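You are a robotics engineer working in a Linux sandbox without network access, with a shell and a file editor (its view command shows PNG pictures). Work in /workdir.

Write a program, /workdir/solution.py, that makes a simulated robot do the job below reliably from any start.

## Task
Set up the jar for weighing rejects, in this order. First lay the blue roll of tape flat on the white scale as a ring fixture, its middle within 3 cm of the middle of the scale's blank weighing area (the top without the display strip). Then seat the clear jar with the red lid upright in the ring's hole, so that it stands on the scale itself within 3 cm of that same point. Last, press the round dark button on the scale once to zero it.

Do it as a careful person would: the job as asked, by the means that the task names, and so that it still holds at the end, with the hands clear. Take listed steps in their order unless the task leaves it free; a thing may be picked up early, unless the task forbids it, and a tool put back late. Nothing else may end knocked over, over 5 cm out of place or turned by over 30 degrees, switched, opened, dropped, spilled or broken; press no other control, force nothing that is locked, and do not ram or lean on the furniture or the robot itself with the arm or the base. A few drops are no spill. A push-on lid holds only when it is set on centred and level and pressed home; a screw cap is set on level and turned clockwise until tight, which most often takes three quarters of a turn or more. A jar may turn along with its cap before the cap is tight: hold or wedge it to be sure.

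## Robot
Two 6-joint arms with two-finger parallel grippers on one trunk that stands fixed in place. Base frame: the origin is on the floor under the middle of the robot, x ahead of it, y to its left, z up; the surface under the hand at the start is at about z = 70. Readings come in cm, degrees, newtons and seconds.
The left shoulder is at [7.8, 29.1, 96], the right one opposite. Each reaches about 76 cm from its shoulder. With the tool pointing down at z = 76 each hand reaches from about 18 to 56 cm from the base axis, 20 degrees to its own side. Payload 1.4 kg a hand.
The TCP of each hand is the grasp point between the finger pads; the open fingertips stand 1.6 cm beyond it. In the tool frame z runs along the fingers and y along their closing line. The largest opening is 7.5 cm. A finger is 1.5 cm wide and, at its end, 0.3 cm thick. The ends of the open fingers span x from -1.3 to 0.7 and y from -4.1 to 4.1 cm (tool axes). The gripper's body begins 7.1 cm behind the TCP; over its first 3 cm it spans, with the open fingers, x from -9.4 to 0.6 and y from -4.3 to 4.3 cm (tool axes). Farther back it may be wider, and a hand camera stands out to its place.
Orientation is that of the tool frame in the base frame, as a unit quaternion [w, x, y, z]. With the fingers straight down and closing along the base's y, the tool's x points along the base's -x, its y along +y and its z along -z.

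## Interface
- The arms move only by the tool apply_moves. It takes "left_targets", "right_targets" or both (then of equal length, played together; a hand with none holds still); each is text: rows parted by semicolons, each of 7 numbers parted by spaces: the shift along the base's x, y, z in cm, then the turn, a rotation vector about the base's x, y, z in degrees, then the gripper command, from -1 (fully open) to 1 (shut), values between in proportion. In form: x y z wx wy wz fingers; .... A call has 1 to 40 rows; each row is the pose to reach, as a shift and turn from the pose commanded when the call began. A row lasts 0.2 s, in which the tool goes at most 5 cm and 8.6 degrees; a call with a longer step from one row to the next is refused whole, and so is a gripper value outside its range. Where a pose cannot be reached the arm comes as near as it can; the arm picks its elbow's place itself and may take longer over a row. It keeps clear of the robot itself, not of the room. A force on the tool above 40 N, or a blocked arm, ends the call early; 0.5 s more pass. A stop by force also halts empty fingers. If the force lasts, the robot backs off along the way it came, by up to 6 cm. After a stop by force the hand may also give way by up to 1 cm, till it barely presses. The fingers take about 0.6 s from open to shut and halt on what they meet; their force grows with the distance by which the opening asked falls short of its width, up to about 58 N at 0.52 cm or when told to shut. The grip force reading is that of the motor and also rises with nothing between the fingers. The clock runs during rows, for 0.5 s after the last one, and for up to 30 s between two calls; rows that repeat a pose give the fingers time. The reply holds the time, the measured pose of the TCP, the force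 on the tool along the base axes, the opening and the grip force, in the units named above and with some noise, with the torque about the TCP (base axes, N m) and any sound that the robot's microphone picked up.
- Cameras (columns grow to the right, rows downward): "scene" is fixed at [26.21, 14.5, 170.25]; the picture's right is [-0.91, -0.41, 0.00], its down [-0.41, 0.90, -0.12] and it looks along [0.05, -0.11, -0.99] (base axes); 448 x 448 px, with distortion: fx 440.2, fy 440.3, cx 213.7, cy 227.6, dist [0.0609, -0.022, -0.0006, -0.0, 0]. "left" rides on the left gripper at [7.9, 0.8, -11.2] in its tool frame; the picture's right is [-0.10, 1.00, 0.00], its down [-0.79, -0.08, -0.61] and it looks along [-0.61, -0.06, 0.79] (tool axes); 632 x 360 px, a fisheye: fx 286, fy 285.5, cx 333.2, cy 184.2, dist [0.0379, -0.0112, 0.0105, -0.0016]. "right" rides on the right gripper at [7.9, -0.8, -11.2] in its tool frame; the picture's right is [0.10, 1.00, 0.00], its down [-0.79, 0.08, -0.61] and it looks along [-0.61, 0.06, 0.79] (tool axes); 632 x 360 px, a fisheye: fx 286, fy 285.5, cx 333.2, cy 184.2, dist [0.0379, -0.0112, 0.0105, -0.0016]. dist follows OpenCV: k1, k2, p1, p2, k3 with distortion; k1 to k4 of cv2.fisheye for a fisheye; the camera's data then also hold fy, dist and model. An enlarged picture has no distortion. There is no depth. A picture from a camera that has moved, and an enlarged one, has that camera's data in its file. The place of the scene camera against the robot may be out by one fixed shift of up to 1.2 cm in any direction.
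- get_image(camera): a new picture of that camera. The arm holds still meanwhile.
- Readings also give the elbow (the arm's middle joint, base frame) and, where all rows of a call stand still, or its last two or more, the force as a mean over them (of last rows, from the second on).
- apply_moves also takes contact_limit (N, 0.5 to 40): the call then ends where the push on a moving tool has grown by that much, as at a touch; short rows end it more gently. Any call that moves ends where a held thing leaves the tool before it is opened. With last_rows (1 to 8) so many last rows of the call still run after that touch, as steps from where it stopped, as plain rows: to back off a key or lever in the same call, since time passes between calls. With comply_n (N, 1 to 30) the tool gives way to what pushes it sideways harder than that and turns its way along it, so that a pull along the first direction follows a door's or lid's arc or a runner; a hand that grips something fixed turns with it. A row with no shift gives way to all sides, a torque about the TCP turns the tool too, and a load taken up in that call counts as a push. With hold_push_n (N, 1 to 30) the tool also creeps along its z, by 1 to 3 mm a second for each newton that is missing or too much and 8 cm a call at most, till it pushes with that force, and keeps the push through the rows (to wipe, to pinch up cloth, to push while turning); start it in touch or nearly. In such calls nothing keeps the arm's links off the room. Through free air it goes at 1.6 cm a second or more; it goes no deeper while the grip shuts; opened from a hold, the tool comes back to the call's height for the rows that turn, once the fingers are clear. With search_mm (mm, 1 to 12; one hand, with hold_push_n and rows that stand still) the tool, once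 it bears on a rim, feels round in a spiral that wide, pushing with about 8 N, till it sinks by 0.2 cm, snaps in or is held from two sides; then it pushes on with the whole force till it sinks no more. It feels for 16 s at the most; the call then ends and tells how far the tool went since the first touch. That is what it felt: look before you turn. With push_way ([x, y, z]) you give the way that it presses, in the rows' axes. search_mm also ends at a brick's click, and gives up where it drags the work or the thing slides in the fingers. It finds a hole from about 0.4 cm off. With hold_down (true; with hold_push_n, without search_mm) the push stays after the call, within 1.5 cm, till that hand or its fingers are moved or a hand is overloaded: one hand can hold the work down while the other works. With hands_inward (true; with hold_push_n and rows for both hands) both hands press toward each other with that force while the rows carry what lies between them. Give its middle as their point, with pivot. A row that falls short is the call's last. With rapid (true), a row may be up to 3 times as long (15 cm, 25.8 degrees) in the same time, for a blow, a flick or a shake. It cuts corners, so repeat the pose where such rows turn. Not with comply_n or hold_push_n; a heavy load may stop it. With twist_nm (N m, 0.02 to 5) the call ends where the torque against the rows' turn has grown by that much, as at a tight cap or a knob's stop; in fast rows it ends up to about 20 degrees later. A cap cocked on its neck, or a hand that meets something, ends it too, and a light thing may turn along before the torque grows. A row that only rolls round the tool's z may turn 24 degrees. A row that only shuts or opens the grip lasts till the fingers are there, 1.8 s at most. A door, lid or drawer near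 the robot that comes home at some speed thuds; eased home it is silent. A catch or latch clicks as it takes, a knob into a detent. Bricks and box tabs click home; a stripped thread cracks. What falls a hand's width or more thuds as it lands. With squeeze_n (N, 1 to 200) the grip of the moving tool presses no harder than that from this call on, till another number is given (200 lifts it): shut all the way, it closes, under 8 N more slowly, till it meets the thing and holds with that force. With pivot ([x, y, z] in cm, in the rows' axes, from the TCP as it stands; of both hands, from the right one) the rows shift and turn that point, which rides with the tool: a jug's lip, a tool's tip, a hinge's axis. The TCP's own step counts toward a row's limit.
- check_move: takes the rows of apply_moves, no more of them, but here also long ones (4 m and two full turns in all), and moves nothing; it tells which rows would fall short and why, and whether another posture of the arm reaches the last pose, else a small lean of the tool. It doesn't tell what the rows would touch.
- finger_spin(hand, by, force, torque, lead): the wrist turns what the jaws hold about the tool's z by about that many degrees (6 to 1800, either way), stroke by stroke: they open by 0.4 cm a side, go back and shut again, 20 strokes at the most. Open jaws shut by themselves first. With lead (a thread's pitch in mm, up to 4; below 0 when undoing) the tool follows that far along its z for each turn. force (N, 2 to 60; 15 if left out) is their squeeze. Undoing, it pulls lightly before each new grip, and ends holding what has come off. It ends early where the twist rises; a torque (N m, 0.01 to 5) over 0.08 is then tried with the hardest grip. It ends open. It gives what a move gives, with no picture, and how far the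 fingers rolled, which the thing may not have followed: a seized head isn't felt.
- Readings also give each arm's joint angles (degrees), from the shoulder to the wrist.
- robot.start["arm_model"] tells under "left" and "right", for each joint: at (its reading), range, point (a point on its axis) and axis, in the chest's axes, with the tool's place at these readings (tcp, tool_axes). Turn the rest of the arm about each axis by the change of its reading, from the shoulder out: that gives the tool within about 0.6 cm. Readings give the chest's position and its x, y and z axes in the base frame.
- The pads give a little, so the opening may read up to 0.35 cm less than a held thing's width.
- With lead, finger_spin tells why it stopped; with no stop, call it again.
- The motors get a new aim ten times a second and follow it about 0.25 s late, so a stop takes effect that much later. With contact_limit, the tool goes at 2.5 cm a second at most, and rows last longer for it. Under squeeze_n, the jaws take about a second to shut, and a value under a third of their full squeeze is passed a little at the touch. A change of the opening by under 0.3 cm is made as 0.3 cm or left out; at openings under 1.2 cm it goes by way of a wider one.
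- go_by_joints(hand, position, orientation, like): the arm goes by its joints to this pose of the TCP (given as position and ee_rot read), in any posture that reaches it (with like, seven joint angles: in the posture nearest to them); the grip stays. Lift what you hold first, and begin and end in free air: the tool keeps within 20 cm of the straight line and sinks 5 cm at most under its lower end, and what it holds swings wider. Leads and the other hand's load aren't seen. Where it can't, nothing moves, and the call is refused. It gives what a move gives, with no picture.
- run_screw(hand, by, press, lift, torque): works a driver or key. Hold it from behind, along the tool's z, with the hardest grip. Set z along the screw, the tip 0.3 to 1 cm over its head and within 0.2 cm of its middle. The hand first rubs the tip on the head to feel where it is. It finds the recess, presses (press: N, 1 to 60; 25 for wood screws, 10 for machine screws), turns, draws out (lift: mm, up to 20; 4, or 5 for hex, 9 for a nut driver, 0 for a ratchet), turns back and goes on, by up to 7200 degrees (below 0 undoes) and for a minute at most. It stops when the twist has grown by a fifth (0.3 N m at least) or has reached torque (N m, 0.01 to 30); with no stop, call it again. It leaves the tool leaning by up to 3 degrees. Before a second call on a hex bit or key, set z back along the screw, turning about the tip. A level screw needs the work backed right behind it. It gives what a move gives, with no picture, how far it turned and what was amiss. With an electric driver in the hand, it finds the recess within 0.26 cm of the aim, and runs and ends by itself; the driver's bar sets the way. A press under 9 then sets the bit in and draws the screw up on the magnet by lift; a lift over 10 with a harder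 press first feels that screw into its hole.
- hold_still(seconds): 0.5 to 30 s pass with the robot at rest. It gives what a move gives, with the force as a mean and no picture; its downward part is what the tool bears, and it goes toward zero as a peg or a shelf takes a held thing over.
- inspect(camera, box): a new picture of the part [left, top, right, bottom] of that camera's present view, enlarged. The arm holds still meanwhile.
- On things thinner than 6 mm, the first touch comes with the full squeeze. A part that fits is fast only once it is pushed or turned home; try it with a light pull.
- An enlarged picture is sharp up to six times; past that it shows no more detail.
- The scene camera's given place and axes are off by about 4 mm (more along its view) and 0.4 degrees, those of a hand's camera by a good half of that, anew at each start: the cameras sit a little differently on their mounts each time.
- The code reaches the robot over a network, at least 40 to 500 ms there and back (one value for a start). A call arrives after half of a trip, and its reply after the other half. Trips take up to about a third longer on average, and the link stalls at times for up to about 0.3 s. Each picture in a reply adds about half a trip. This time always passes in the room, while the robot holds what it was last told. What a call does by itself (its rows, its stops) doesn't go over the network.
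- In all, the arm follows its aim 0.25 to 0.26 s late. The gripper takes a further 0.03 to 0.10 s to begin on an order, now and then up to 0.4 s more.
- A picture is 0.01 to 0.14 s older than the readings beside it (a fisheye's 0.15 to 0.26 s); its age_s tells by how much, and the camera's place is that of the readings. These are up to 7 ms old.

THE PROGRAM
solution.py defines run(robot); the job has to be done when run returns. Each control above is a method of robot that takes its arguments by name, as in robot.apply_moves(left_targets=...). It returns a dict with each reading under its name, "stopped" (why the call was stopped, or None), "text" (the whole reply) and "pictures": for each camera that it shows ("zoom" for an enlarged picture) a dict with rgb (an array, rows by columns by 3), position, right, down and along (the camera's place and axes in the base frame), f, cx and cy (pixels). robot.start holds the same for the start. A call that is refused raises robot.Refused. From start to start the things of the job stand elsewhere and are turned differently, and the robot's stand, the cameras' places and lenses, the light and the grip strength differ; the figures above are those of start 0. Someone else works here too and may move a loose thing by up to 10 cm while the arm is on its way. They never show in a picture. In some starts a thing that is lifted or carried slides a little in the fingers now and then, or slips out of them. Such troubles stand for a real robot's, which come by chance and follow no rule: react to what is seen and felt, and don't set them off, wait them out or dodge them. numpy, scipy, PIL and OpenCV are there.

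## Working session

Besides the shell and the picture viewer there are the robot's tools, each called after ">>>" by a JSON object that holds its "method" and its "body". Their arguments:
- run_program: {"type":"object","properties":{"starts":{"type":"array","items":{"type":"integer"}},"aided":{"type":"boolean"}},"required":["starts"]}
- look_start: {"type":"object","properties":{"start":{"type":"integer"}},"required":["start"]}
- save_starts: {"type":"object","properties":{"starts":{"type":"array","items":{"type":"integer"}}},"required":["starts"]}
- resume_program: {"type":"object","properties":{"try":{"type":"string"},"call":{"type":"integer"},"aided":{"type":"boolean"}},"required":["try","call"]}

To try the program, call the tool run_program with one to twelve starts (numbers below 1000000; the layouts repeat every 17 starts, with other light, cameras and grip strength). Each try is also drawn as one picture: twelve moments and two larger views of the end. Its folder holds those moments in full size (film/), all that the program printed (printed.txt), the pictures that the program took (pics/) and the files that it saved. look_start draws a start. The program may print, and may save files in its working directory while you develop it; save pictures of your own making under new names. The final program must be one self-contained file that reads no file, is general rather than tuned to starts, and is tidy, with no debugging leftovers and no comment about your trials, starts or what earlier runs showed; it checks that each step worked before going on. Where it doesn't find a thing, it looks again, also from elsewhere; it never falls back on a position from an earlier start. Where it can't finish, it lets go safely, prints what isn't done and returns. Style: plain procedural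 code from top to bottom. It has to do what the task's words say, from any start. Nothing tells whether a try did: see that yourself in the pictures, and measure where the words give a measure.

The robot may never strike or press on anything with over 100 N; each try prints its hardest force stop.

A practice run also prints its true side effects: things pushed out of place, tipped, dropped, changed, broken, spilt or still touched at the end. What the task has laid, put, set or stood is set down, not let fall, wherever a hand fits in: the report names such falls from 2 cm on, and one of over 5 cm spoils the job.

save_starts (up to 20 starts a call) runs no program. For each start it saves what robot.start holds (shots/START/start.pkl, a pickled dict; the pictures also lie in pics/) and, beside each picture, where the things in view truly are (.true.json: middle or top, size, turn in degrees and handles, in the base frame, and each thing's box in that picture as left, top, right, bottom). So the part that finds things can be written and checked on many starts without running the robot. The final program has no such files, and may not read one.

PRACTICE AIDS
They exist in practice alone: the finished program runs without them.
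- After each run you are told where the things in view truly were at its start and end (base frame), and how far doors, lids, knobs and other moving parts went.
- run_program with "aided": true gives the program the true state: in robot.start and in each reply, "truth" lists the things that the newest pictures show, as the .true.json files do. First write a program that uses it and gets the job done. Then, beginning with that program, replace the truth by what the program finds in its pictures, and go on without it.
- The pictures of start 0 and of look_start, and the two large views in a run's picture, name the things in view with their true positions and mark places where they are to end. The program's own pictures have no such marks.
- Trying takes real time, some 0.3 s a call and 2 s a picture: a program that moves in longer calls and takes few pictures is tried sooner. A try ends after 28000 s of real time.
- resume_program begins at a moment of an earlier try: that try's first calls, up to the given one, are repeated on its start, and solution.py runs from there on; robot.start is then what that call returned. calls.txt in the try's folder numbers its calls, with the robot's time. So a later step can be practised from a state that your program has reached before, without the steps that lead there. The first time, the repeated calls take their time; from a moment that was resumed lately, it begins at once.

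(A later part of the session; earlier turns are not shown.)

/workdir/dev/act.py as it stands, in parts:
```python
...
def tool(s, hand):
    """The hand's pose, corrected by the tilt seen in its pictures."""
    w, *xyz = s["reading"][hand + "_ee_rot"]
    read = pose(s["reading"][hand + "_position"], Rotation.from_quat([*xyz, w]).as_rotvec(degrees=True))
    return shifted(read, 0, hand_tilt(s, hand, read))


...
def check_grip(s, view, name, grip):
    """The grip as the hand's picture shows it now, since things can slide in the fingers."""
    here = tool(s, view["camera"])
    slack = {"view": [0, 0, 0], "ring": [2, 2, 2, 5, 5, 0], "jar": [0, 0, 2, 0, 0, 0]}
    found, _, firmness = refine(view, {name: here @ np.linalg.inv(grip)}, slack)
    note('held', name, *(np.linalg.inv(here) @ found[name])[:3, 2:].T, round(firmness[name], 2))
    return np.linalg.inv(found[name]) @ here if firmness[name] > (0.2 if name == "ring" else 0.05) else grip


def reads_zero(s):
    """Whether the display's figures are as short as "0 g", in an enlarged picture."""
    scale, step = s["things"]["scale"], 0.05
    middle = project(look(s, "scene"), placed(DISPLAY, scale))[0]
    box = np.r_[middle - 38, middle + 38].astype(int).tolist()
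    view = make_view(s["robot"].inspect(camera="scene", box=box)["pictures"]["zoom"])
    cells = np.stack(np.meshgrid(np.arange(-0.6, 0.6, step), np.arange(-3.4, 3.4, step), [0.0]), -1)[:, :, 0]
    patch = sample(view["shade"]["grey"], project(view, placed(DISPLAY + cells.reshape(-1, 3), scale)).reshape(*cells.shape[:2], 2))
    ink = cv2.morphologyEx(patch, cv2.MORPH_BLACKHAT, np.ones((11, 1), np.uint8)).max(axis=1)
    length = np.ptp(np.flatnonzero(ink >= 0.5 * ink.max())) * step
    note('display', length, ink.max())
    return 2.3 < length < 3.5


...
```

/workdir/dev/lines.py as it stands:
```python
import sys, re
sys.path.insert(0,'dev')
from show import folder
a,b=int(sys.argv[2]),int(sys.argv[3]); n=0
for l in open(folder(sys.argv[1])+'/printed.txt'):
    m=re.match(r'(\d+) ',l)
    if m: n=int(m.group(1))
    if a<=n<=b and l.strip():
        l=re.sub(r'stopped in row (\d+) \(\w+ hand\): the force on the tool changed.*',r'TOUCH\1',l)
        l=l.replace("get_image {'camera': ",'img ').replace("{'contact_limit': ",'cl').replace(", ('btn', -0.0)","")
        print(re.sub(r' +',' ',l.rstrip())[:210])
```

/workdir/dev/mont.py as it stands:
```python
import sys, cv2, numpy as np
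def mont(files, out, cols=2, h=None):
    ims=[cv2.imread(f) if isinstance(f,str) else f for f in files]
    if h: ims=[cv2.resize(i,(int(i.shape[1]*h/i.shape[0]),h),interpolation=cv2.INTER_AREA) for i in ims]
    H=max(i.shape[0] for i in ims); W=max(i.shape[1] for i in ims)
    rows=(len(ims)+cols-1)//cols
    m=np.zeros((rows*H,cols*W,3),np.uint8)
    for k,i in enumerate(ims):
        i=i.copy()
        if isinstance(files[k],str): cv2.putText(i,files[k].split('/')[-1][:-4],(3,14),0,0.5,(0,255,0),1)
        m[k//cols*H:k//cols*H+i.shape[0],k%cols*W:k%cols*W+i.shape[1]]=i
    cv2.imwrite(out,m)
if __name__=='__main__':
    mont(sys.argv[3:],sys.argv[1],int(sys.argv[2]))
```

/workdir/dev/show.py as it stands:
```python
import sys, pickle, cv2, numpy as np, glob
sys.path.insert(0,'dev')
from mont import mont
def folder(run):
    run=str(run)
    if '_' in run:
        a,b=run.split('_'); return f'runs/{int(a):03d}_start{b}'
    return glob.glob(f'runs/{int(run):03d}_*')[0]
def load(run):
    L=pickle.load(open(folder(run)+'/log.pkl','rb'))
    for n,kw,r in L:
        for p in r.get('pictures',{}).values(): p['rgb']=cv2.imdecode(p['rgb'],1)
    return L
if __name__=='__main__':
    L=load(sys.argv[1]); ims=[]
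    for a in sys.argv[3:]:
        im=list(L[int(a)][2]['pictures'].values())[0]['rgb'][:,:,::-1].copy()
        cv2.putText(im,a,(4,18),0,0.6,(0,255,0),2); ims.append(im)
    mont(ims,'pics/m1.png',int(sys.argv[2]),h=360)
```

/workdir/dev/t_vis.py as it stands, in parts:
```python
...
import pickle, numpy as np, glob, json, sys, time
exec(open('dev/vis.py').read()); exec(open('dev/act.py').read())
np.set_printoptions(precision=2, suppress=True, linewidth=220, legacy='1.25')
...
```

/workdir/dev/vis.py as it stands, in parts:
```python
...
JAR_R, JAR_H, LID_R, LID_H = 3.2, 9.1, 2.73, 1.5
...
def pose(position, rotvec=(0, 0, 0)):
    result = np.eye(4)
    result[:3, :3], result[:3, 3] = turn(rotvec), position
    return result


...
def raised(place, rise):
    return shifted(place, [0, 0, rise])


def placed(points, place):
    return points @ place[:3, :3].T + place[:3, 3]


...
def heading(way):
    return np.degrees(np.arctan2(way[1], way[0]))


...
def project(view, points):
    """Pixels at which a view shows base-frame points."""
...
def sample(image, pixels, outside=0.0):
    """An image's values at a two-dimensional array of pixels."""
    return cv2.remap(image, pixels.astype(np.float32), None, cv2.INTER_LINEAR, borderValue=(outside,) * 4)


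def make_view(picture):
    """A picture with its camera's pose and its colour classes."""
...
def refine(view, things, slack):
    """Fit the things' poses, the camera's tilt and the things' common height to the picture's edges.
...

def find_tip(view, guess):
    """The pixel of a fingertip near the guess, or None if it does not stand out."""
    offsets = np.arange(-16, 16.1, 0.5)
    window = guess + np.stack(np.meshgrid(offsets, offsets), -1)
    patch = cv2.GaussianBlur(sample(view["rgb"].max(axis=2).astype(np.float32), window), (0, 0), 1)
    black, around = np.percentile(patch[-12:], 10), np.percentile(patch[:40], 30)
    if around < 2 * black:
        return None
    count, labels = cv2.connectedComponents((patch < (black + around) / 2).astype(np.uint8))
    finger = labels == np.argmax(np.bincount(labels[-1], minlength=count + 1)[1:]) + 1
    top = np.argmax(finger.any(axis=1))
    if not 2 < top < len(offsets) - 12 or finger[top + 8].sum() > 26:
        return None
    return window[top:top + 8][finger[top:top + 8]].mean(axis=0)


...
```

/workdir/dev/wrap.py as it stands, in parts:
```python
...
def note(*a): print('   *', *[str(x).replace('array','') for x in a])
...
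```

```bash
cd /workdir; python - <<'E'
p='dev/vis.py'; t=open(p).read()
t=t.replace('''def find_tip(view, guess):''','''def lid_drop(view, jar):
    """How much lower than at this pose of the jar the view shows its lid's near edge; 0 if that does not show."""
    eye, step, span = placed(view["pose"][:3, 3], np.linalg.inv(jar)), 0.05, 16
    drops, sides = np.meshgrid(np.arange(-2, 3.5, step), np.radians(heading(eye) + np.arange(-30, 31, 5)))
    wall = np.stack([LID_R * np.cos(sides), LID_R * np.sin(sides), JAR_H - LID_H - drops], -1).reshape(-1, 3)
    red = sample(view["red"], project(view, placed(wall, jar)).reshape(*drops.shape, 2)).mean(axis=0)
    fall = np.convolve(red, np.repeat([-1, 1], span) / span, "valid")
    return drops[0, np.argmax(fall) + span] if fall.max() > 0.6 else 0.0


def find_tip(view, guess):''')
open(p,'w').write(t)
E
cat dev/vis.py dev/act.py dev/wrap.py > solution.py
cat > dev/t_held.py <<'E'
"""Offline: lid edge on the logged held-jar pictures."""
import sys; sys.path.insert(0,'dev'); sys.path.insert(0,'.')
from show import load
import solution as S, numpy as np
for run in sys.argv[1:]:
    L=load(run); rd=L[0][2]; out=[]; grip=None
    for i,(n,kw,r) in enumerate(L):
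        if 'left_position' in r: rd=r
        if n=='get_image' and kw['camera']!='scene':
            h=kw['camera']
            if rd[h+'_opening']>5.5 and rd[h+'_gripper_force']>10:
                s={'reading':rd,'arms':L[0][2]['arm_model'],'tilt':{h:np.zeros(3)}}
                v={**S.make_view(r['pictures'][h]),'camera':h}
                here=S.tool(s,h)
                lean=round(np.degrees(np.arcsin(-here[2,0]))/10)*10 if grip is None else lean
                grip=S.pose([0,0,6.2],[0,180-abs(lean),0])@S.pose([0.3,0,0])
                t=[t for t in r['truth'] if t['name']=='reject jar'][0]
                out.append('%d: %.2f (%.1f)'%(i,6.2+S.lid_drop(v,here@np.linalg.inv(grip)),here[2,3]-t['centre'][2]+4.4))
    print(run,lean,*out,sep='  ')
E
python dev/t_held.py 9_5 9_12 9_17 $(ls runs | grep -E '^00[678]' | sed 's/^00//; s/start//')
```

```text
9_5  0  45: 6.25 (6.1)  47: 6.20 (6.1)  49: 6.35 (6.4)  52: 6.40 (6.4)  57: 6.15 (6.4)
9_12  10  43: 6.50 (6.0)  45: 6.55 (6.1)  47: 6.40 (6.3)  50: 6.50 (6.4)
9_17  10  52: 6.65 (6.0)  54: 6.60 (6.0)  56: 6.50 (6.2)  59: 6.65 (6.3)  66: 6.60 (6.3)  71: 6.60 (6.3)  75: 6.60 (6.3)  77: 6.70 (6.0)  80: 6.65 (6.0)  102: 6.40 (5.9)  104: 6.45 (6.0)  106: 6.35 (6.2)  109: 6.35 (6.2)
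6_0  20  64: 6.05 (5.3)  66: 6.05 (5.4)  69: 5.45 (5.6)  74: 5.55 (5.7)  77: 5.55 (5.7)  82: 5.55 (5.6)
7_1  0  50: 6.15 (6.2)  52: 6.10 (6.3)  54: 6.35 (6.3)  56: 6.30 (6.2)  58: 6.35 (6.4)  62: 6.30 (6.3)
7_2  0  49: 6.90 (6.2)  51: 6.90 (6.2)  53: 6.85 (6.5)  55: 6.95 (6.5)  58: 6.90 (6.5)  62: 6.95 (6.5)
7_3  0  50: 6.15 (6.2)  52: 6.15 (6.3)  54: 6.20 (6.1)  56: 6.15 (6.1)  59: 6.15 (6.1)  63: 6.15 (6.0)
7_4  0  48: 5.75 (6.0)  66: 5.80 (6.0)  68: 5.75 (6.1)  70: 5.95 (6.3)  72: 5.95 (6.3)  74: 5.80 (6.3)  78: 5.90 (6.3)
7_5  0  48: 6.25 (6.0)  50: 6.30 (6.1)  52: 6.35 (6.4)  54: 6.25 (6.5)  56: 6.35 (6.5)  60: 6.35 (6.6)
7_6  0  47: 6.10 (5.9)  49: 6.15 (6.0)  51: 6.15 (6.1)  53: 6.10 (6.1)  55: 6.10 (6.1)  59: 6.10 (6.2)
8_10  0  58: 7.10 (6.2)  60: 7.05 (6.3)  62: 7.00 (6.6)  64: 7.10 (6.7)  66: 7.05 (6.6)  70: 7.00 (6.7)
8_11  0  47: 6.95 (6.1)  49: 6.90 (6.2)  51: 6.95 (6.3)  53: 6.90 (6.4)  55: 7.10 (6.5)  59: 7.00 (6.4)
8_12  0  67: 6.15 (5.9)  69: 6.55 (6.4)  71: 6.70 (6.9)  74: 6.55 (7.0)  76: 6.60 (6.9)  80: 6.60 (6.9)
8_13  0  48: 6.35 (6.1)  50: 6.30 (6.2)  52: 6.35 (6.1)  55: 6.35 (6.0)  57: 6.20 (6.0)  61: 6.30 (6.0)
8_14  0  49: 5.60 (5.8)  51: 5.55 (5.9)  53: 5.70 (5.8)  55: 5.65 (5.9)  58: 5.65 (5.8)  62: 5.70 (5.8)
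8_15  0  56: 6.30 (6.0)  58: 6.30 (6.1)  60: 6.35 (6.3)  62: 6.30 (6.3)  64: 6.30 (6.4)  68: 6.30 (6.4)
8_16  0  48: 6.70 (6.2)  50: 6.70 (6.2)  52: 6.75 (6.3)  54: 6.80 (6.3)  59: 6.70 (6.4)  63: 6.75 (6.3)
8_17  10  47: 6.20 (5.8)  49: 6.10 (5.8)  51: 6.10 (6.0)  53: 6.15 (6.0)  55: 6.10 (6.0)  59: 6.05 (6.0)
8_18  0  56: 6.75 (6.2)  58: 6.80 (6.2)  60: 6.70 (6.4)  62: 6.70 (6.5)  64: 6.70 (6.4)  68: 6.95 (6.6)
8_7  0  48: 6.40 (5.9)  50: 6.40 (6.0)  52: 6.45 (6.0)  54: 6.45 (6.1)  56: 6.45 (6.1)  60: 6.40 (6.1)
8_8  0  48: 6.30 (6.1)  50: 6.30 (6.2)  52: 6.30 (6.3)  54: 6.35 (6.3)  57: 6.35 (6.3)  61: 6.35 (6.3)
8_9  0  48: 6.55 (6.2)  50: 6.60 (6.3)  52: 6.65 (6.3)  54: 6.70 (6.4)  56: 6.60 (6.4)  60: 6.65 (6.3)
```

```bash
cd /workdir; python - <<'E'
p='dev/act.py'; t=open(p).read()
a=t.index('    slack = {"view": [0, 0, 0], "ring": [2, 2, 2, 5, 5, 0]'); b=t.index('def reads_zero')
t=t[:a]+'''    place = here @ np.linalg.inv(grip)
    if name == "jar":
        note('held', name, grip[2, 3] + lid_drop(view, place))
        return raised(grip, lid_drop(view, place))
    found, _, firmness = refine(view, {name: place}, {"view": [0, 0, 0], name: [2, 2, 2, 5, 5, 0]})
    note('held', name, *(np.linalg.inv(here) @ found[name])[:3, 2:].T, round(firmness[name], 2))
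    return np.linalg.inv(found[name]) @ here if firmness[name] > 0.2 else grip


'''+t[b:]
open(p,'w').write(t)
E
cat dev/vis.py dev/act.py dev/wrap.py > solution.py
```

```text
(no output)
```

>>> {"method": "run_program", "body": {"starts": [5,17,19,20,21,23,24,25,26,27,28,30], "aided": true}}

```text
start 5: the program ran to its end; ended at 93 s after 85 calls; force stops 0; side effects: none; picture: runs/010_start5/film.png
truly, at the start (base frame, cm): masking tape middle [34.3, -31.6, 71.2], turned 151.0 degrees; kitchen scale pan top [46.8, 2.0, 71.8], turned -90.0 degrees; reject jar middle [30.7, 25.3, 74.4], turned 100.0 degrees; kitchen scale tare button middle [36.4, -3.5, 71.9], slid to -0.0 (shut 0.0, open 0.2); jar lid middle [30.7, 25.3, 78.4], turned 100.0 degrees; kitchen scale middle [45.0, 2.0, 70.9], turned -90.0 degrees; rubber stamp middle [63.0, 22.0, 73.4], turned -95.0 degrees; desk lamp middle [67.5, 31.6, 92.8], turned 20.0 degrees
truly, at the end (base frame, cm): masking tape middle [47.0, 2.0, 73.0], turned 164.0 degrees; kitchen scale pan top [46.8, 2.0, 71.8], turned -90.0 degrees; reject jar middle [47.1, 1.7, 76.2], turned 144.0 degrees; kitchen scale tare button middle [36.4, -3.5, 71.9], slid to -0.0 (shut 0.0, open 0.2); jar lid middle [47.1, 1.7, 80.2], turned 144.0 degrees; desk lamp middle [67.5, 31.6, 92.8], turned 20.0 degrees; rubber stamp middle [63.0, 22.0, 73.4], turned -95.0 degrees; kitchen scale middle [45.0, 2.0, 70.9], turned -90.0 degrees; green parts tray middle [66.5, -31.0, 71.7], turned 84.0 degrees
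truly, parts that move: kitchen scale tare button slides from 0 (shut) to 2 (open) mm: -0 at the start, -0 to 2 on the way, -0 at the end; cord lock button slides from 0 (shut) to 3 (open) mm: -0 at the start, -0 to -0 on the way, -0 at the end; desk lamp switch slides from 0 (shut) to 2 (open) mm: -0 at the start, -0 to -0 on the way, -0 at the end

start 17: the program ran to its end; ended at 96 s after 83 calls; force stops 0; side effects: none; picture: runs/010_start17/film.png
truly, at the start (base frame, cm): masking tape middle [35.5, -23.3, 71.2], turned 160.0 degrees; kitchen scale pan top [46.8, 2.0, 71.8], turned -90.0 degrees; reject jar middle [45.7, 36.7, 74.4], turned -119.0 degrees; kitchen scale tare button middle [36.4, -3.5, 71.9], slid to -0.0 (shut 0.0, open 0.2); kitchen scale middle [45.0, 2.0, 70.9], turned -90.0 degrees; jar lid middle [45.7, 36.7, 78.4], turned -119.0 degrees; rubber stamp middle [63.0, 22.0, 73.4], turned -95.0 degrees
truly, at the end (base frame, cm): masking tape middle [47.0, 2.3, 73.0], turned -172.0 degrees; kitchen scale pan top [46.8, 2.0, 71.8], turned -90.0 degrees; reject jar middle [47.3, 1.8, 76.2], turned -165.0 degrees; kitchen scale tare button middle [36.4, -3.5, 71.9], slid to -0.0 (shut 0.0, open 0.2); jar lid middle [47.3, 1.8, 80.2], turned -165.0 degrees; desk lamp middle [67.5, 31.6, 92.8], turned 20.0 degrees; rubber stamp middle [63.0, 22.0, 73.4], turned -95.0 degrees; kitchen scale middle [45.0, 2.0, 70.9], turned -90.0 degrees; green parts tray middle [66.5, -31.0, 71.7], turned 84.0 degrees
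truly, parts that move: kitchen scale tare button slides from 0 (shut) to 2 (open) mm: -0 at the start, -0 to 2 on the way, -0 at the end; cord lock button slides from 0 (shut) to 3 (open) mm: -0 at the start, -0 to -0 on the way, -0 at the end; desk lamp switch slides from 0 (shut) to 2 (open) mm: -0 at the start, -0 to -0 on the way, -0 at the end

start 19: the program ran to its end; ended at 62 s after 59 calls; force stops 0; side effects: pick jar tipped; pick jar was dropped, not set down; picture: runs/010_start19/film.png
truly, at the start (base frame, cm): masking tape middle [33.0, -21.9, 71.2], turned 0.0 degrees; kitchen scale pan top [41.8, 2.0, 71.8], turned -90.0 degrees; reject jar middle [32.8, 30.2, 74.4], turned -146.0 degrees; kitchen scale tare button middle [31.4, -3.5, 71.9], slid to -0.0 (shut 0.0, open 0.2); jar lid middle [32.8, 30.2, 78.4], turned -146.0 degrees; kitchen scale middle [40.0, 2.0, 70.9], turned -90.0 degrees; rubber stamp middle [58.0, 22.0, 73.4], turned -95.0 degrees; desk lamp middle [62.5, 31.6, 92.8], turned 20.0 degrees
truly, at the end (base frame, cm): masking tape middle [41.9, 2.2, 73.0], turned 30.0 degrees; kitchen scale pan top [41.8, 2.0, 71.8], turned -90.0 degrees; reject jar middle [0.2, 37.4, 3.2], turned -107.0 degrees; kitchen scale tare button middle [31.4, -3.5, 71.9], slid to -0.0 (shut 0.0, open 0.2); kitchen scale middle [40.0, 2.0, 70.9], turned -90.0 degrees; rubber stamp middle [58.0, 22.0, 73.4], turned -95.0 degrees; desk lamp middle [62.5, 31.6, 92.8], turned 20.0 degrees; green parts tray middle [61.5, -31.0, 71.7], turned 84.0 degrees; cord lock button middle [70.1, -16.2, 70.8], slid to -0.0 (shut 0.0, open 0.3); finished cord lock middle [70.7, -16.0, 70.8], turned 109.0 degrees; finished cord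 lock middle [70.8, -19.9, 70.8], turned -167.0 degrees; finished cord lock middle [70.9, -12.2, 70.8], turned -132.0 degrees; cord lock button middle [71.0, -20.5, 70.8], slid to -0.0 (shut 0.0, open 0.3); cord lock button middle [71.3, -12.7, 70.8], slid to -0.0 (shut 0.0, open 0.3); desk lamp switch middle [64.4, 39.9, 72.2], slid to -0.0 (shut 0.0, open 0.2); blue parts tray middle [73.0, -16.0, 71.7], turned 94.0 degrees
truly, parts that move: kitchen scale tare button slides from 0 (shut) to 2 (open) mm: -0 at the start, -0 to -0 on the way, -0 at the end; desk lamp switch slides from 0 (shut) to 2 (open) mm: -0 at the start, -0 to -0 on the way, -0 at the end; cord lock button slides from 0 (shut) to 3 (open) mm: -0 at the start, -0 to -0 on the way, -0 at the end

start 20: the program ran to its end; ended at 101 s after 72 calls; force stops 0; side effects: pick jar tipped; picture: runs/010_start20/film.png
truly, at the start (base frame, cm): masking tape middle [47.1, -19.7, 71.2], turned -45.0 degrees; kitchen scale pan top [46.8, 7.0, 71.8], turned -90.0 degrees; reject jar middle [44.1, 29.4, 74.4], turned 178.0 degrees; kitchen scale tare button middle [36.4, 1.5, 71.9], slid to -0.0 (shut 0.0, open 0.2); jar lid middle [44.1, 29.4, 78.4], turned 178.0 degrees; kitchen scale middle [45.0, 7.0, 70.9], turned -90.0 degrees; white parts tray middle [65.5, -45.0, 71.5], turned 93.0 degrees; rubber stamp middle [63.0, 27.0, 73.4], turned -95.0 degrees
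truly, at the end (base frame, cm): masking tape middle [46.8, 6.9, 73.0], turned -10.0 degrees; kitchen scale pan top [46.8, 7.0, 71.8], turned -90.0 degrees; reject jar middle [56.7, 31.0, 74.7], turned 28.0 degrees; kitchen scale tare button middle [36.4, 1.5, 71.9], slid to -0.0 (shut 0.0, open 0.2); kitchen scale middle [45.0, 7.0, 70.9], turned -90.0 degrees; jar lid middle [56.7, 31.0, 70.7], turned 28.0 degrees; rubber stamp middle [63.0, 27.0, 73.4], turned -95.0 degrees; green parts tray middle [66.5, -26.0, 71.7], turned 84.0 degrees; desk lamp middle [67.5, 36.6, 92.8], turned 20.0 degrees
truly, parts that move: kitchen scale tare button slides from 0 (shut) to 2 (open) mm: -0 at the start, -0 to -0 on the way, -0 at the end; cord lock button slides from 0 (shut) to 3 (open) mm: -0 at the start, -0 to -0 on the way, -0 at the end; desk lamp switch slides from 0 (shut) to 2 (open) mm: -0 at the start, -0 to -0 on the way, -0 at the end

start 21: the program ran to its end; ended at 96 s after 84 calls; force stops 0; side effects: none; picture: runs/010_start21/film.png
truly, at the start (base frame, cm): masking tape middle [35.0, -25.9, 71.2], turned 148.0 degrees; kitchen scale pan top [46.8, 2.0, 71.8], turned -90.0 degrees; reject jar middle [33.3, 26.7, 74.4], turned -70.0 degrees; kitchen scale tare button middle [36.4, -3.5, 71.9], slid to -0.0 (shut 0.0, open 0.2); jar lid middle [33.3, 26.7, 78.4], turned -70.0 degrees; kitchen scale middle [45.0, 2.0, 70.9], turned -90.0 degrees; rubber stamp middle [63.0, 22.0, 73.4], turned -95.0 degrees
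truly, at the end (base frame, cm): masking tape middle [46.7, 1.7, 73.0], turned 119.0 degrees; kitchen scale pan top [46.8, 2.0, 71.8], turned -90.0 degrees; reject jar middle [46.7, 1.3, 76.2], turned -101.0 degrees; kitchen scale tare button middle [36.4, -3.5, 71.9], slid to -0.0 (shut 0.0, open 0.2); jar lid middle [46.7, 1.3, 80.2], turned -101.0 degrees; desk lamp middle [67.5, 31.6, 92.8], turned 20.0 degrees; rubber stamp middle [63.0, 22.0, 73.4], turned -95.0 degrees; kitchen scale middle [45.0, 2.0, 70.9], turned -90.0 degrees; green parts tray middle [66.5, -31.0, 71.7], turned 84.0 degrees
truly, parts that move: kitchen scale tare button slides from 0 (shut) to 2 (open) mm: -0 at the start, -0 to 1.5 on the way, -0 at the end; cord lock button slides from 0 (shut) to 3 (open) mm: -0 at the start, -0 to -0 on the way, -0 at the end; desk lamp switch slides from 0 (shut) to 2 (open) mm: -0 at the start, -0 to -0 on the way, -0 at the end

start 23: the program ran to its end; ended at 67 s after 60 calls; force stops 0; side effects: pick jar tipped; pick jar was dropped, not set down; picture: runs/010_start23/film.png
truly, at the start (base frame, cm): masking tape middle [36.8, -25.7, 71.2], turned -102.0 degrees; kitchen scale pan top [41.8, 2.0, 71.8], turned -90.0 degrees; reject jar middle [34.8, 17.0, 74.4], turned 143.0 degrees; kitchen scale tare button middle [31.4, -3.5, 71.9], slid to -0.0 (shut 0.0, open 0.2); jar lid middle [34.8, 17.0, 78.4], turned 143.0 degrees; kitchen scale middle [40.0, 2.0, 70.9], turned -90.0 degrees; rubber stamp middle [58.0, 22.0, 73.4], turned -95.0 degrees
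truly, at the end (base frame, cm): masking tape middle [41.7, 2.4, 73.0], turned -56.0 degrees; kitchen scale pan top [41.8, 2.0, 71.8], turned -90.0 degrees; kitchen scale tare button middle [31.4, -3.5, 71.9], slid to -0.0 (shut 0.0, open 0.2); kitchen scale middle [40.0, 2.0, 70.9], turned -90.0 degrees; rubber stamp middle [58.0, 22.0, 73.4], turned -95.0 degrees; desk lamp middle [62.5, 31.6, 92.8], turned 20.0 degrees; green parts tray middle [61.5, -31.0, 71.7], turned 84.0 degrees; cord lock button middle [70.1, -16.2, 70.8], slid to -0.0 (shut 0.0, open 0.3); finished cord lock middle [70.7, -16.0, 70.8], turned 109.0 degrees; finished cord lock middle [70.9, -12.2, 70.8], turned -132.0 degrees; finished cord lock middle [70.8, -19.8, 70.8], turned -167.0 degrees; cord lock button middle [71.0, -20.5, 70.8], slid to -0.0 (shut 0.0, open 0.3); desk lamp switch middle [64.4, 40.0, 72.2], slid to -0.0 (shut 0.0, open 0.2); blue parts tray middle [73.0, -16.0, 71.7], turned 94.0 degrees
truly, parts that move: kitchen scale tare button slides from 0 (shut) to 2 (open) mm: -0 at the start, -0 to -0 on the way, -0 at the end; desk lamp switch slides from 0 (shut) to 2 (open) mm: -0 at the start, -0 to -0 on the way, -0 at the end; cord lock button slides from 0 (shut) to 3 (open) mm: -0 at the start, -0 to -0 on the way, -0 at the end

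start 24: the program ran to its end; ended at 92 s after 79 calls; force stops 0; side effects: none; picture: runs/010_start24/film.png
truly, at the start (base frame, cm): masking tape middle [32.3, -19.2, 71.2], turned -111.0 degrees; kitchen scale pan top [41.8, 2.0, 71.8], turned -90.0 degrees; reject jar middle [39.7, 16.5, 74.4], turned 105.0 degrees; kitchen scale tare button middle [31.4, -3.5, 71.9], slid to -0.0 (shut 0.0, open 0.2); jar lid middle [39.7, 16.5, 78.4], turned 105.0 degrees; kitchen scale middle [40.0, 2.0, 70.9], turned -90.0 degrees; rubber stamp middle [58.0, 22.0, 73.4], turned -95.0 degrees; desk lamp middle [62.5, 31.6, 92.8], turned 20.0 degrees; desk lamp switch middle [64.4, 40.0, 72.2], slid to -0.0 (shut 0.0, open 0.2)
truly, at the end (base frame, cm): masking tape middle [41.9, 2.3, 73.0], turned -95.0 degrees; kitchen scale pan top [41.8, 2.0, 71.8], turned -90.0 degrees; reject jar middle [41.8, 2.2, 76.2], turned 90.0 degrees; kitchen scale tare button middle [31.4, -3.5, 71.9], slid to -0.0 (shut 0.0, open 0.2); desk lamp middle [62.5, 31.6, 92.8], turned 20.0 degrees; jar lid middle [41.8, 2.2, 80.2], turned 90.0 degrees; rubber stamp middle [58.0, 22.0, 73.4], turned -95.0 degrees; green parts tray middle [61.5, -31.0, 71.7], turned 84.0 degrees; kitchen scale middle [40.0, 2.0, 70.9], turned -90.0 degrees; desk lamp switch middle [64.4, 40.0, 72.2], slid to -0.0 (shut 0.0, open 0.2); white parts tray middle [60.5, -50.0, 71.5], turned 93.0 degrees
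truly, parts that move: kitchen scale tare button slides from 0 (shut) to 2 (open) mm: -0 at the start, -0 to 2 on the way, -0 at the end; desk lamp switch slides from 0 (shut) to 2 (open) mm: -0 at the start, -0 to -0 on the way, -0 at the end; cord lock button slides from 0 (shut) to 3 (open) mm: -0 at the start, -0 to -0 on the way, -0 at the end

start 25: the program ran to its end; ended at 80 s after 61 calls; force stops 0; side effects: pick jar tipped; picture: runs/010_start25/film.png
truly, at the start (base frame, cm): masking tape middle [35.4, -17.0, 71.2], turned -87.0 degrees; kitchen scale pan top [41.8, 7.0, 71.8], turned -90.0 degrees; reject jar middle [36.7, 26.2, 74.4], turned -6.0 degrees; kitchen scale tare button middle [31.4, 1.5, 71.9], slid to -0.0 (shut 0.0, open 0.2); jar lid middle [36.7, 26.2, 78.4], turned -6.0 degrees; kitchen scale middle [40.0, 7.0, 70.9], turned -90.0 degrees; rubber stamp middle [58.0, 27.0, 73.4], turned -95.0 degrees; green parts tray middle [61.5, -26.0, 71.7], turned 84.0 degrees; desk lamp middle [62.5, 36.6, 92.8], turned 20.0 degrees
truly, at the end (base frame, cm): masking tape middle [41.8, 7.4, 73.0], turned -57.0 degrees; kitchen scale pan top [41.8, 7.0, 71.8], turned -90.0 degrees; reject jar middle [46.8, 46.2, 73.2], turned 29.0 degrees; kitchen scale tare button middle [31.4, 1.5, 71.9], slid to -0.0 (shut 0.0, open 0.2); kitchen scale middle [40.0, 7.0, 70.9], turned -90.0 degrees; rubber stamp middle [58.0, 27.0, 73.4], turned -95.0 degrees; green parts tray middle [61.5, -26.0, 71.7], turned 84.0 degrees; jar lid middle [48.8, 42.6, 73.2], turned 29.0 degrees; desk lamp middle [62.5, 36.6, 92.8], turned 20.0 degrees; finished cord lock middle [70.8, -14.9, 70.8], turned -167.0 degrees; finished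 cord lock middle [70.7, -11.0, 70.8], turned 109.0 degrees; finished cord lock middle [70.9, -7.2, 70.8], turned -132.0 degrees; blue parts tray middle [73.0, -11.0, 71.7], turned 94.0 degrees
truly, parts that move: kitchen scale tare button slides from 0 (shut) to 2 (open) mm: -0 at the start, -0 to -0 on the way, -0 at the end; desk lamp switch slides from 0 (shut) to 2 (open) mm: -0 at the start, -0 to -0 on the way, -0 at the end; cord lock button slides from 0 (shut) to 3 (open) mm: -0 at the start, -0 to -0 on the way, -0 at the end

start 26: the program ran to its end; ended at 121 s after 81 calls; force stops 0; side effects: none; picture: runs/010_start26/film.png
truly, at the start (base frame, cm): masking tape middle [35.1, -26.8, 71.2], turned -96.0 degrees; kitchen scale pan top [46.8, 7.0, 71.8], turned -90.0 degrees; reject jar middle [34.8, 36.5, 74.4], turned -115.0 degrees; kitchen scale tare button middle [36.4, 1.5, 71.9], slid to -0.0 (shut 0.0, open 0.2); jar lid middle [34.8, 36.5, 78.4], turned -115.0 degrees; kitchen scale middle [45.0, 7.0, 70.9], turned -90.0 degrees
truly, at the end (base frame, cm): masking tape middle [46.7, 7.1, 73.0], turned -139.0 degrees; kitchen scale pan top [46.8, 7.0, 71.8], turned -90.0 degrees; reject jar middle [46.6, 6.8, 76.2], turned -160.0 degrees; kitchen scale tare button middle [36.4, 1.5, 71.9], slid to -0.0 (shut 0.0, open 0.2); jar lid middle [46.6, 6.8, 80.2], turned -160.0 degrees; kitchen scale middle [45.0, 7.0, 70.9], turned -90.0 degrees; desk lamp middle [67.5, 36.6, 92.8], turned 20.0 degrees; rubber stamp middle [63.0, 27.0, 73.4], turned -95.0 degrees; green parts tray middle [66.5, -26.0, 71.7], turned 84.0 degrees; white parts tray middle [65.5, -45.0, 71.5], turned 93.0 degrees
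truly, parts that move: kitchen scale tare button slides from 0 (shut) to 2 (open) mm: -0 at the start, -0 to 2 on the way, -0 at the end; cord lock button slides from 0 (shut) to 3 (open) mm: -0 at the start, -0 to -0 on the way, -0 at the end; desk lamp switch slides from 0 (shut) to 2 (open) mm: -0 at the start, -0 to -0 on the way, -0 at the end

start 27: the program ran to its end; ended at 89 s after 80 calls; force stops 0; side effects: none; picture: runs/010_start27/film.png
truly, at the start (base frame, cm): masking tape middle [37.1, -16.9, 71.2], turned 134.0 degrees; kitchen scale pan top [46.8, 2.0, 71.8], turned -90.0 degrees; reject jar middle [40.7, 31.6, 74.4], turned -15.0 degrees; kitchen scale tare button middle [36.4, -3.5, 71.9], slid to -0.0 (shut 0.0, open 0.2); jar lid middle [40.7, 31.6, 78.4], turned -15.0 degrees; kitchen scale middle [45.0, 2.0, 70.9], turned -90.0 degrees; rubber stamp middle [63.0, 22.0, 73.4], turned -95.0 degrees; desk lamp middle [67.5, 31.6, 92.8], turned 20.0 degrees; green parts tray middle [66.5, -31.0, 71.7], turned 84.0 degrees
truly, at the end (base frame, cm): masking tape middle [47.2, 2.7, 73.0], turned 149.0 degrees; kitchen scale pan top [46.8, 2.0, 71.8], turned -90.0 degrees; reject jar middle [47.3, 2.6, 76.2], turned -46.0 degrees; kitchen scale tare button middle [36.4, -3.5, 71.9], slid to -0.0 (shut 0.0, open 0.2); jar lid middle [47.3, 2.6, 80.2], turned -46.0 degrees; desk lamp middle [67.5, 31.6, 92.8], turned 20.0 degrees; rubber stamp middle [63.0, 22.0, 73.4], turned -95.0 degrees; kitchen scale middle [45.0, 2.0, 70.9], turned -90.0 degrees; green parts tray middle [66.5, -31.0, 71.7], turned 84.0 degrees
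truly, parts that move: kitchen scale tare button slides from 0 (shut) to 2 (open) mm: -0 at the start, -0 to 2 on the way, -0 at the end; desk lamp switch slides from 0 (shut) to 2 (open) mm: -0 at the start, -0 to -0 on the way, -0 at the end; cord lock button slides from 0 (shut) to 3 (open) mm: -0 at the start, -0 to -0 on the way, -0 at the end

start 28: the program ran to its end; ended at 112 s after 83 calls; force stops 0; side effects: none; picture: runs/010_start28/film.png
truly, at the start (base frame, cm): masking tape middle [39.1, -35.3, 71.2], turned -3.0 degrees; kitchen scale pan top [36.8, -3.0, 71.8], turned -90.0 degrees; reject jar middle [35.2, 15.1, 74.4], turned 133.0 degrees; kitchen scale tare button middle [26.4, -8.5, 71.9], slid to -0.0 (shut 0.0, open 0.2); jar lid middle [35.2, 15.1, 78.4], turned 133.0 degrees; kitchen scale middle [35.0, -3.0, 70.9], turned -90.0 degrees; rubber stamp middle [53.0, 17.0, 73.4], turned -95.0 degrees; green parts tray middle [56.5, -36.0, 71.7], turned 84.0 degrees; cord lock button middle [65.1, -21.2, 70.8], slid to -0.0 (shut 0.0, open 0.3); finished cord lock middle [65.7, -21.0, 70.8], turned 109.0 degrees; finished cord lock middle [65.9, -17.2, 70.8], turned -132.0 degrees; finished cord lock middle [65.8, -24.9, 70.8], turned -167.0 degrees; cord lock button middle [66.3, -17.7, 70.8], slid to -0.0 (shut 0.0, open 0.3); cord lock button middle [66.0, -25.5, 70.8], slid to -0.0 (shut 0.0, open 0.3); desk lamp middle [57.5, 26.6, 92.8], turned 20.0 degrees; blue parts tray middle [68.0, -21.0, 71.7], turned 94.0 degrees
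truly, at the end (base frame, cm): masking tape middle [36.7, -2.8, 73.0], turned 44.0 degrees; kitchen scale pan top [36.8, -3.0, 71.8], turned -90.0 degrees; reject jar middle [36.7, -3.1, 76.2], turned 118.0 degrees; kitchen scale tare button middle [26.4, -8.5, 71.9], slid to -0.0 (shut 0.0, open 0.2); desk lamp middle [57.5, 26.6, 92.8], turned 20.0 degrees; jar lid middle [36.7, -3.1, 80.2], turned 118.0 degrees; rubber stamp middle [53.0, 17.0, 73.4], turned -95.0 degrees; green parts tray middle [56.5, -36.0, 71.7], turned 84.0 degrees; desk lamp switch middle [59.4, 34.9, 72.2], slid to -0.0 (shut 0.0, open 0.2); kitchen scale middle [35.0, -3.0, 70.9], turned -90.0 degrees; white parts tray middle [55.5, -55.0, 71.5], turned 93.0 degrees; finished cord lock middle [65.8, -24.9, 70.8], turned -167.0 degrees; cord lock button middle [66.0, -25.5, 70.8], slid to -0.0 (shut 0.0, open 0.3); cord lock button middle [65.1, -21.2, 70.8], slid to -0.0 (shut 0.0, open 0.3); finished cord lock middle [65.7, -21.0, 70.8], turned 109.0 degrees; finished cord lock middle [65.9, -17.2, 70.8], turned -132.0 degrees
truly, parts that move: kitchen scale tare button slides from 0 (shut) to 2 (open) mm: -0 at the start, -0 to 2 on the way, -0 at the end; cord lock button slides from 0 (shut) to 3 (open) mm: -0 at the start, -0 to -0 on the way, -0 at the end; desk lamp switch slides from 0 (shut) to 2 (open) mm: -0 at the start, -0 to -0 on the way, -0 at the end

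start 30: the program ran to its end; ended at 81 s after 61 calls; force stops 0; side effects: pick jar tipped; pick jar was dropped, not set down; picture: runs/010_start30/film.png
truly, at the start (base frame, cm): masking tape middle [45.8, -17.5, 71.2], turned 90.0 degrees; kitchen scale pan top [41.8, 7.0, 71.8], turned -90.0 degrees; reject jar middle [39.1, 40.5, 74.4], turned 157.0 degrees; kitchen scale tare button middle [31.4, 1.5, 71.9], slid to -0.0 (shut 0.0, open 0.2); jar lid middle [39.1, 40.5, 78.4], turned 157.0 degrees; kitchen scale middle [40.0, 7.0, 70.9], turned -90.0 degrees; rubber stamp middle [58.0, 27.0, 73.4], turned -95.0 degrees; desk lamp middle [62.5, 36.6, 92.8], turned 20.0 degrees; white parts tray middle [60.5, -45.0, 71.5], turned 93.0 degrees; green parts tray middle [61.5, -26.0, 71.7], turned 84.0 degrees
truly, at the end (base frame, cm): masking tape middle [41.7, 7.0, 73.0], turned 58.0 degrees; kitchen scale pan top [41.8, 7.0, 71.8], turned -90.0 degrees; reject jar middle [33.7, 43.5, 73.2], turned 85.0 degrees; kitchen scale tare button middle [31.4, 1.5, 71.9], slid to -0.0 (shut 0.0, open 0.2); kitchen scale middle [40.0, 7.0, 70.9], turned -90.0 degrees; rubber stamp middle [58.0, 27.0, 73.4], turned -95.0 degrees; green parts tray middle [61.5, -26.0, 71.7], turned 84.0 degrees; desk lamp middle [62.5, 36.6, 92.8], turned 20.0 degrees; jar lid middle [30.2, 45.4, 73.2], turned 85.0 degrees; finished cord lock middle [70.8, -14.8, 70.8], turned -167.0 degrees; finished cord lock middle [70.7, -11.0, 70.8], turned 109.0 degrees; finished cord lock middle [70.9, -7.2, 70.8], turned -132.0 degrees; blue parts tray middle [73.0, -11.0, 71.7], turned 94.0 degrees; white parts tray middle [60.5, -45.0, 71.5], turned 93.0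 degrees
truly, parts that move: kitchen scale tare button slides from 0 (shut) to 2 (open) mm: -0 at the start, -0 to -0 on the way, -0 at the end; desk lamp switch slides from 0 (shut) to 2 (open) mm: -0 at the start, -0 to -0 on the way, -0 at the end
```

```bash
cd /workdir; python dev/summ.py 10
```

```text
010_start5 86 calls 92s 0.2@73.0 0.4@76.2 d0.3 Done. 59 let  jar [-0.2  0.2 -1.2] tilt 0 | 76 click
010_start17 84 calls 94s 0.4@73.0 0.5@76.2 d0.6 Done. 74 click
010_start19 60 calls 62s 0.2@73.0 54.6@3.2 d54.6 Not done: could not find the jar; the scale is not zeroed. 44 STOP the held thing left the tool;  | 44 let  jar [-34.1   6.7 -69.9] tilt 101 | 44 thud, thud | 45 MOVED  jar [ 1.5  0.5 -1.3] tilt 90
010_start20 73 calls 99s 0.1@73.0 26.0@74.7 d26.1 Not done: could not find the jar; the scale is not zeroed. 9 MOVED tape [ 0.9 -6.9  0.1] tilt 0 | 10 MOVED tape [ 0.3 -2.3 -0.1] tilt 0 | 57 STOP the held thing left the tool;  | 57 let  jar [-1.   0.   0.4] tilt 6 | 58 MOVED  jar [-0.4  0.   4.4] tilt 5 | 59 MOVED  jar [16.4  1.9 -4. ] tilt 168 | 60 MOVED  jar [-2.5 -0.1 -0.4] tilt 180
010_start21 85 calls 94s 0.3@73.0 0.7@76.2 d0.4 Done. 75 click
010_start23 61 calls 66s  Not done: could not find the jar; the scale is not zeroed. 45 STOP the held thing left the tool;  | 45 let  jar [-0.3  0.1  1.2] tilt 3 | 46 MOVED  jar [-0.4  0.1  3.9] tilt 3 | 47 MOVED  jar [ -6.8  33.5 -74.1] tilt 157 | 47 thud, thud | 48 MOVED  jar [2.2 2.  0.1] tilt 151 | 49 MOVED  jar [ 6.8  2.8 -1.5] tilt 106
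010_start24 80 calls 90s 0.3@73.0 0.2@76.2 d0.1 Done. 70 click
010_start25 62 calls 78s 0.4@73.0 39.5@73.2 d39.1 Not done: could not find the jar; the scale is not zeroed. 20 held tape tilt 4 | 45 held  jar tilt 4 | 47 STOP the held thing left the tool;  | 47 let  jar [ 2.4  1.3 -4.7] tilt 142 | 48 MOVED  jar [ 7.  18.1 -2.2] tilt 90 | 49 MOVED  jar [0.6 0.3 0. ] tilt 90 | 50 MOVED  jar [0.4 0.3 0. ] tilt 90
010_start26 82 calls 117s 0.1@73.0 0.3@76.2 d0.3 Done. 72 click
010_start27 81 calls 87s 0.8@73.0 0.8@76.2 d0.1 Done. 17 held tape tilt 5 | 26 let tape [ 0.   0.  -0.9] tilt 0 | 46 held  jar tilt 4 | 71 click
010_start28 84 calls 109s 0.2@73.0 0.1@76.2 d0.3 Done. 74 click
010_start30 62 calls 79s 0.1@73.0 37.4@73.2 d37.4 Not done: could not find the jar; the scale is not zeroed. 46 STOP the held thing left the tool;  | 46 let  jar [-6.3  3.4 -0.6] tilt 80 | 47 MOVED  jar [ 1.  -0.6 -0.6] tilt 90
```

```bash
cd /workdir; c(){ python dev/lines.py $1 $2 $3 | sed "s/('tape', [^)]*), //" | grep -v '\* \(left\|right\|scene\|weak\)'; echo; }; c 10_19 41 45; c 10_20 52 60;  c 10_23 42 47; c 10_25 42 48; c 10_30 42 47; python - <<'E'
import sys; sys.path.insert(0,'dev')
from show import load
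for r,i in (('10_19',44),('10_20',57),('10_23',45),('10_25',47),('10_30',46)):
    print(load(r)[i][2]['stopped'])
E
```

```text
41 t43.6 l 5 by [-0.2 -0.02 -2.29 -0.17 -0.11 -0.23 -1. ] -> [32.41 30.22 76.12] F [1.5, -0.4, 1.7] op 7.5 0.0
 * before grip [ 0.01 0.01 -0.11]
42 t45.5 l 4 by [0. 0. 0. 0. 0. 0. 1.] {'squeeze_n': 30} -> [32.32 30.22 76.1 ] F [-0.3, 0.7, 2.1] op 6.31 26.9
43 img 'left'} [(' jar', [32.8, 30.2, 74.4], 0)]
 * held jar 6.315161676409803
44 t48.8 l 7 by [0. 0. 7.99 0. 0. 0. 1. ] -> [31.8 30.2 83.6] F [2.1, -0.9, -0.3] op 1.81 0.0 stopped in row 7 (left hand): the held thing left the tool; the commanded pose is now the measured one [('heard', 't
45 t50.0 l 3 by [0. 0. 2.4 0. 0. 0. 1. ] -> [31.51 30.16 85.65] F [1.8, 0.6, -2.0] op 0.05 0.0

52 t72.4 l 2 by [ 0.02 0.17 -1.13 -0.04 0.13 -0.08 -1. ] -> [43.8 29.12 80.97] F [-0.4, -1.1, 1.6] op 7.5 0.1
53 t74.4 l 6 by [-0.02 0.13 -2.86 -0.03 0.13 -0.2 -1. ] -> [43.79 29.17 78.08] F [0.0, -0.3, 1.7] op 7.5 0.2
54 t76.2 l 5 by [-0.01 0.08 -2.22 -0.03 0.13 -0.2 -1. ] -> [43.8 29.22 75.94] F [0.9, -0.2, 1.4] op 7.5 0.1
 * before grip [ 0.02 -0.03 0.08]
55 t78.4 l 4 by [0. 0. 0. 0. 0. 0. 1.] {'squeeze_n': 30} -> [43.77 29.21 75.86] F [-0.7, 0.1, 2.2] op 6.3 26.3
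56 img 'left'} [(' jar', [44.1, 29.2, 74.4], 0)]
 * held jar 6.397186757628122
57 t81.2 l 7 by [0. 0. 7.51 0. 0. 0. 1. ] -> [43.36 29.22 80.88] F [0.0, -0.4, -0.6] op 5.18 26.0 stopped in row 5 (left hand): the held thing left the tool; the commanded pose is now the measured one
58 t82.9 l 4 by [0. 0. 5.12 0. 0. 0. 1. ] -> [43.05 29.22 85.36] F [0.9, -0.2, -2.8] op 5.18 25.8
59 t84.9 l 5 by [-12.05 2.78 9.64 -0.44 7.9 -0.04 -1. ] -> [31.5 31.94 95.54] F [1.4, -0.1, -0.3] op 7.49 0.0
60 img 'scene'} [(' jar', [56.6, 31.0, 74.8], 180)]

42 t47.3 l 5 by [ 0.01 0.06 -2.39 -0.2 0.19 -0.2 -1. ] -> [34.37 16.88 76.08] F [0.2, -0.8, 1.6] op 7.49 0.1
 * before grip [-0.07 -0.01 -0.14]
43 t49.3 l 4 by [0. 0. 0. 0. 0. 0. 1.] {'squeeze_n': 30} -> [34.27 16.94 75.93] F [0.8, -0.5, 0.9] op 6.27 30.4
44 img 'left'} [(' jar', [34.7, 17.0, 74.4], 0)]
 * held jar 6.1140247067584275
45 t51.6 l 7 by [0. 0. 8. 0. 0. 0. 1.] -> [33.89 17.19 81.62] F [-0.4, -0.1, -0.4] op 5.28 30.7 stopped in row 5 (left hand): the held thing left the tool; the commanded pose is now the measured one
46 t53.0 l 4 by [0. 0. 4.38 0. 0. 0. 1. ] -> [33.61 17.34 85.57] F [0.4, 0.7, -2.6] op 5.28 30.3
47 t55.0 l 7 by [-2.61 14.66 9.43 -0.59 -2.08 30.11 -1. ] -> [31.1 31.9 95. ] F [1.7, -0.3, -1.9] op 7.49 0.0 [('heard', 'thud, thud')]

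42 t54.5 l 6 by [ 0.01 0.06 -2.4 -0.01 0.57 0.12 -1. ] -> [36.2 26.09 75.92] F [-2.3, -0.5, 0.3] op 7.5 0.1
 * before grip [-0.13 -0.01 -0.25]
43 t56.7 l 4 by [0. 0. 0. 0. 0. 0. 1.] {'squeeze_n': 30} -> [36.21 26.07 75.92] F [0.1, 0.0, 1.2] op 6.27 27.8
44 img 'left'} [(' jar', [36.7, 26.1, 74.4], 0)]
 * held jar 6.203122705133341
45 t59.8 l 7 by [0. 0. 7.82 0. 0. 0. 1. ] -> [35.82 26.11 83.04] F [1.3, 0.7, -2.3] op 6.01 28.2
46 img 'left'} [(' jar', [36.4, 26.2, 80.1], 4)]
 * held jar 7.203122705133343
47 t62.5 l 11 by [ 5.42 -17.78 1.71 -0.52 -1.07 -30. 1. ] -> [40.38 12.27 85.1 ] F [0.5, 1.0, 0.8] op 3.95 0.0 stopped in row 8 (left hand): the held thing left the tool; the commanded pose is now the measured 
48 t64.7 l 7 by [-9.38 19.73 9.9 0.33 0.57 23.07 -1. ] -> [31.32 31.98 94.92] F [2.8, -0.1, 1.7] op 7.45 0.2

42 t55.8 l 6 by [ 0.01 0.03 -2.9 0.4 -0.24 -0.04 -1. ] -> [38.92 41.22 78.42] F [0.4, -0.2, 2.0] op 7.51 0.1
43 t57.8 l 5 by [-0.02 -0.13 -2.26 0.23 0.19 -0.17 -1. ] -> [38.84 41.2 75.96] F [-4.3, -2.4, 2.5] op 7.51 0.1
 * before grip [-0.06 0.11 -0.2 ]
44 t60.1 l 4 by [0. 0. 0. 0. 0. 0. 1.] {'squeeze_n': 30} -> [38.73 41.19 75.91] F [-3.1, -1.1, 0.0] op 6.22 28.1
45 img 'left'} [(' jar', [39.0, 40.7, 74.4], 0)]
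 * held jar 6.051124764551808
46 t62.6 l 7 by [0. 0. 7.57 0. 0. 0. 1. ] -> [38.46 41. 82.76] F [2.3, 1.1, -2.2] op 5.25 0.1 stopped in row 7 (left hand): the held thing left the tool; the commanded pose is now the measured one
47 t64.2 l 3 by [0. 0. 3.24 0. 0. 0. 1. ] -> [38.25 40.97 85.52] F [2.7, 1.0, -0.9] op 1.26 0.1

stopped in row 7 (left hand): the held thing left the tool; the commanded pose is now the measured one
stopped in row 5 (left hand): the held thing left the tool; the commanded pose is now the measured one
stopped in row 5 (left hand): the held thing left the tool; the commanded pose is now the measured one
stopped in row 8 (left hand): the held thing left the tool; the commanded pose is now the measured one
stopped in row 7 (left hand): the held thing left the tool; the commanded pose is now the measured one
```

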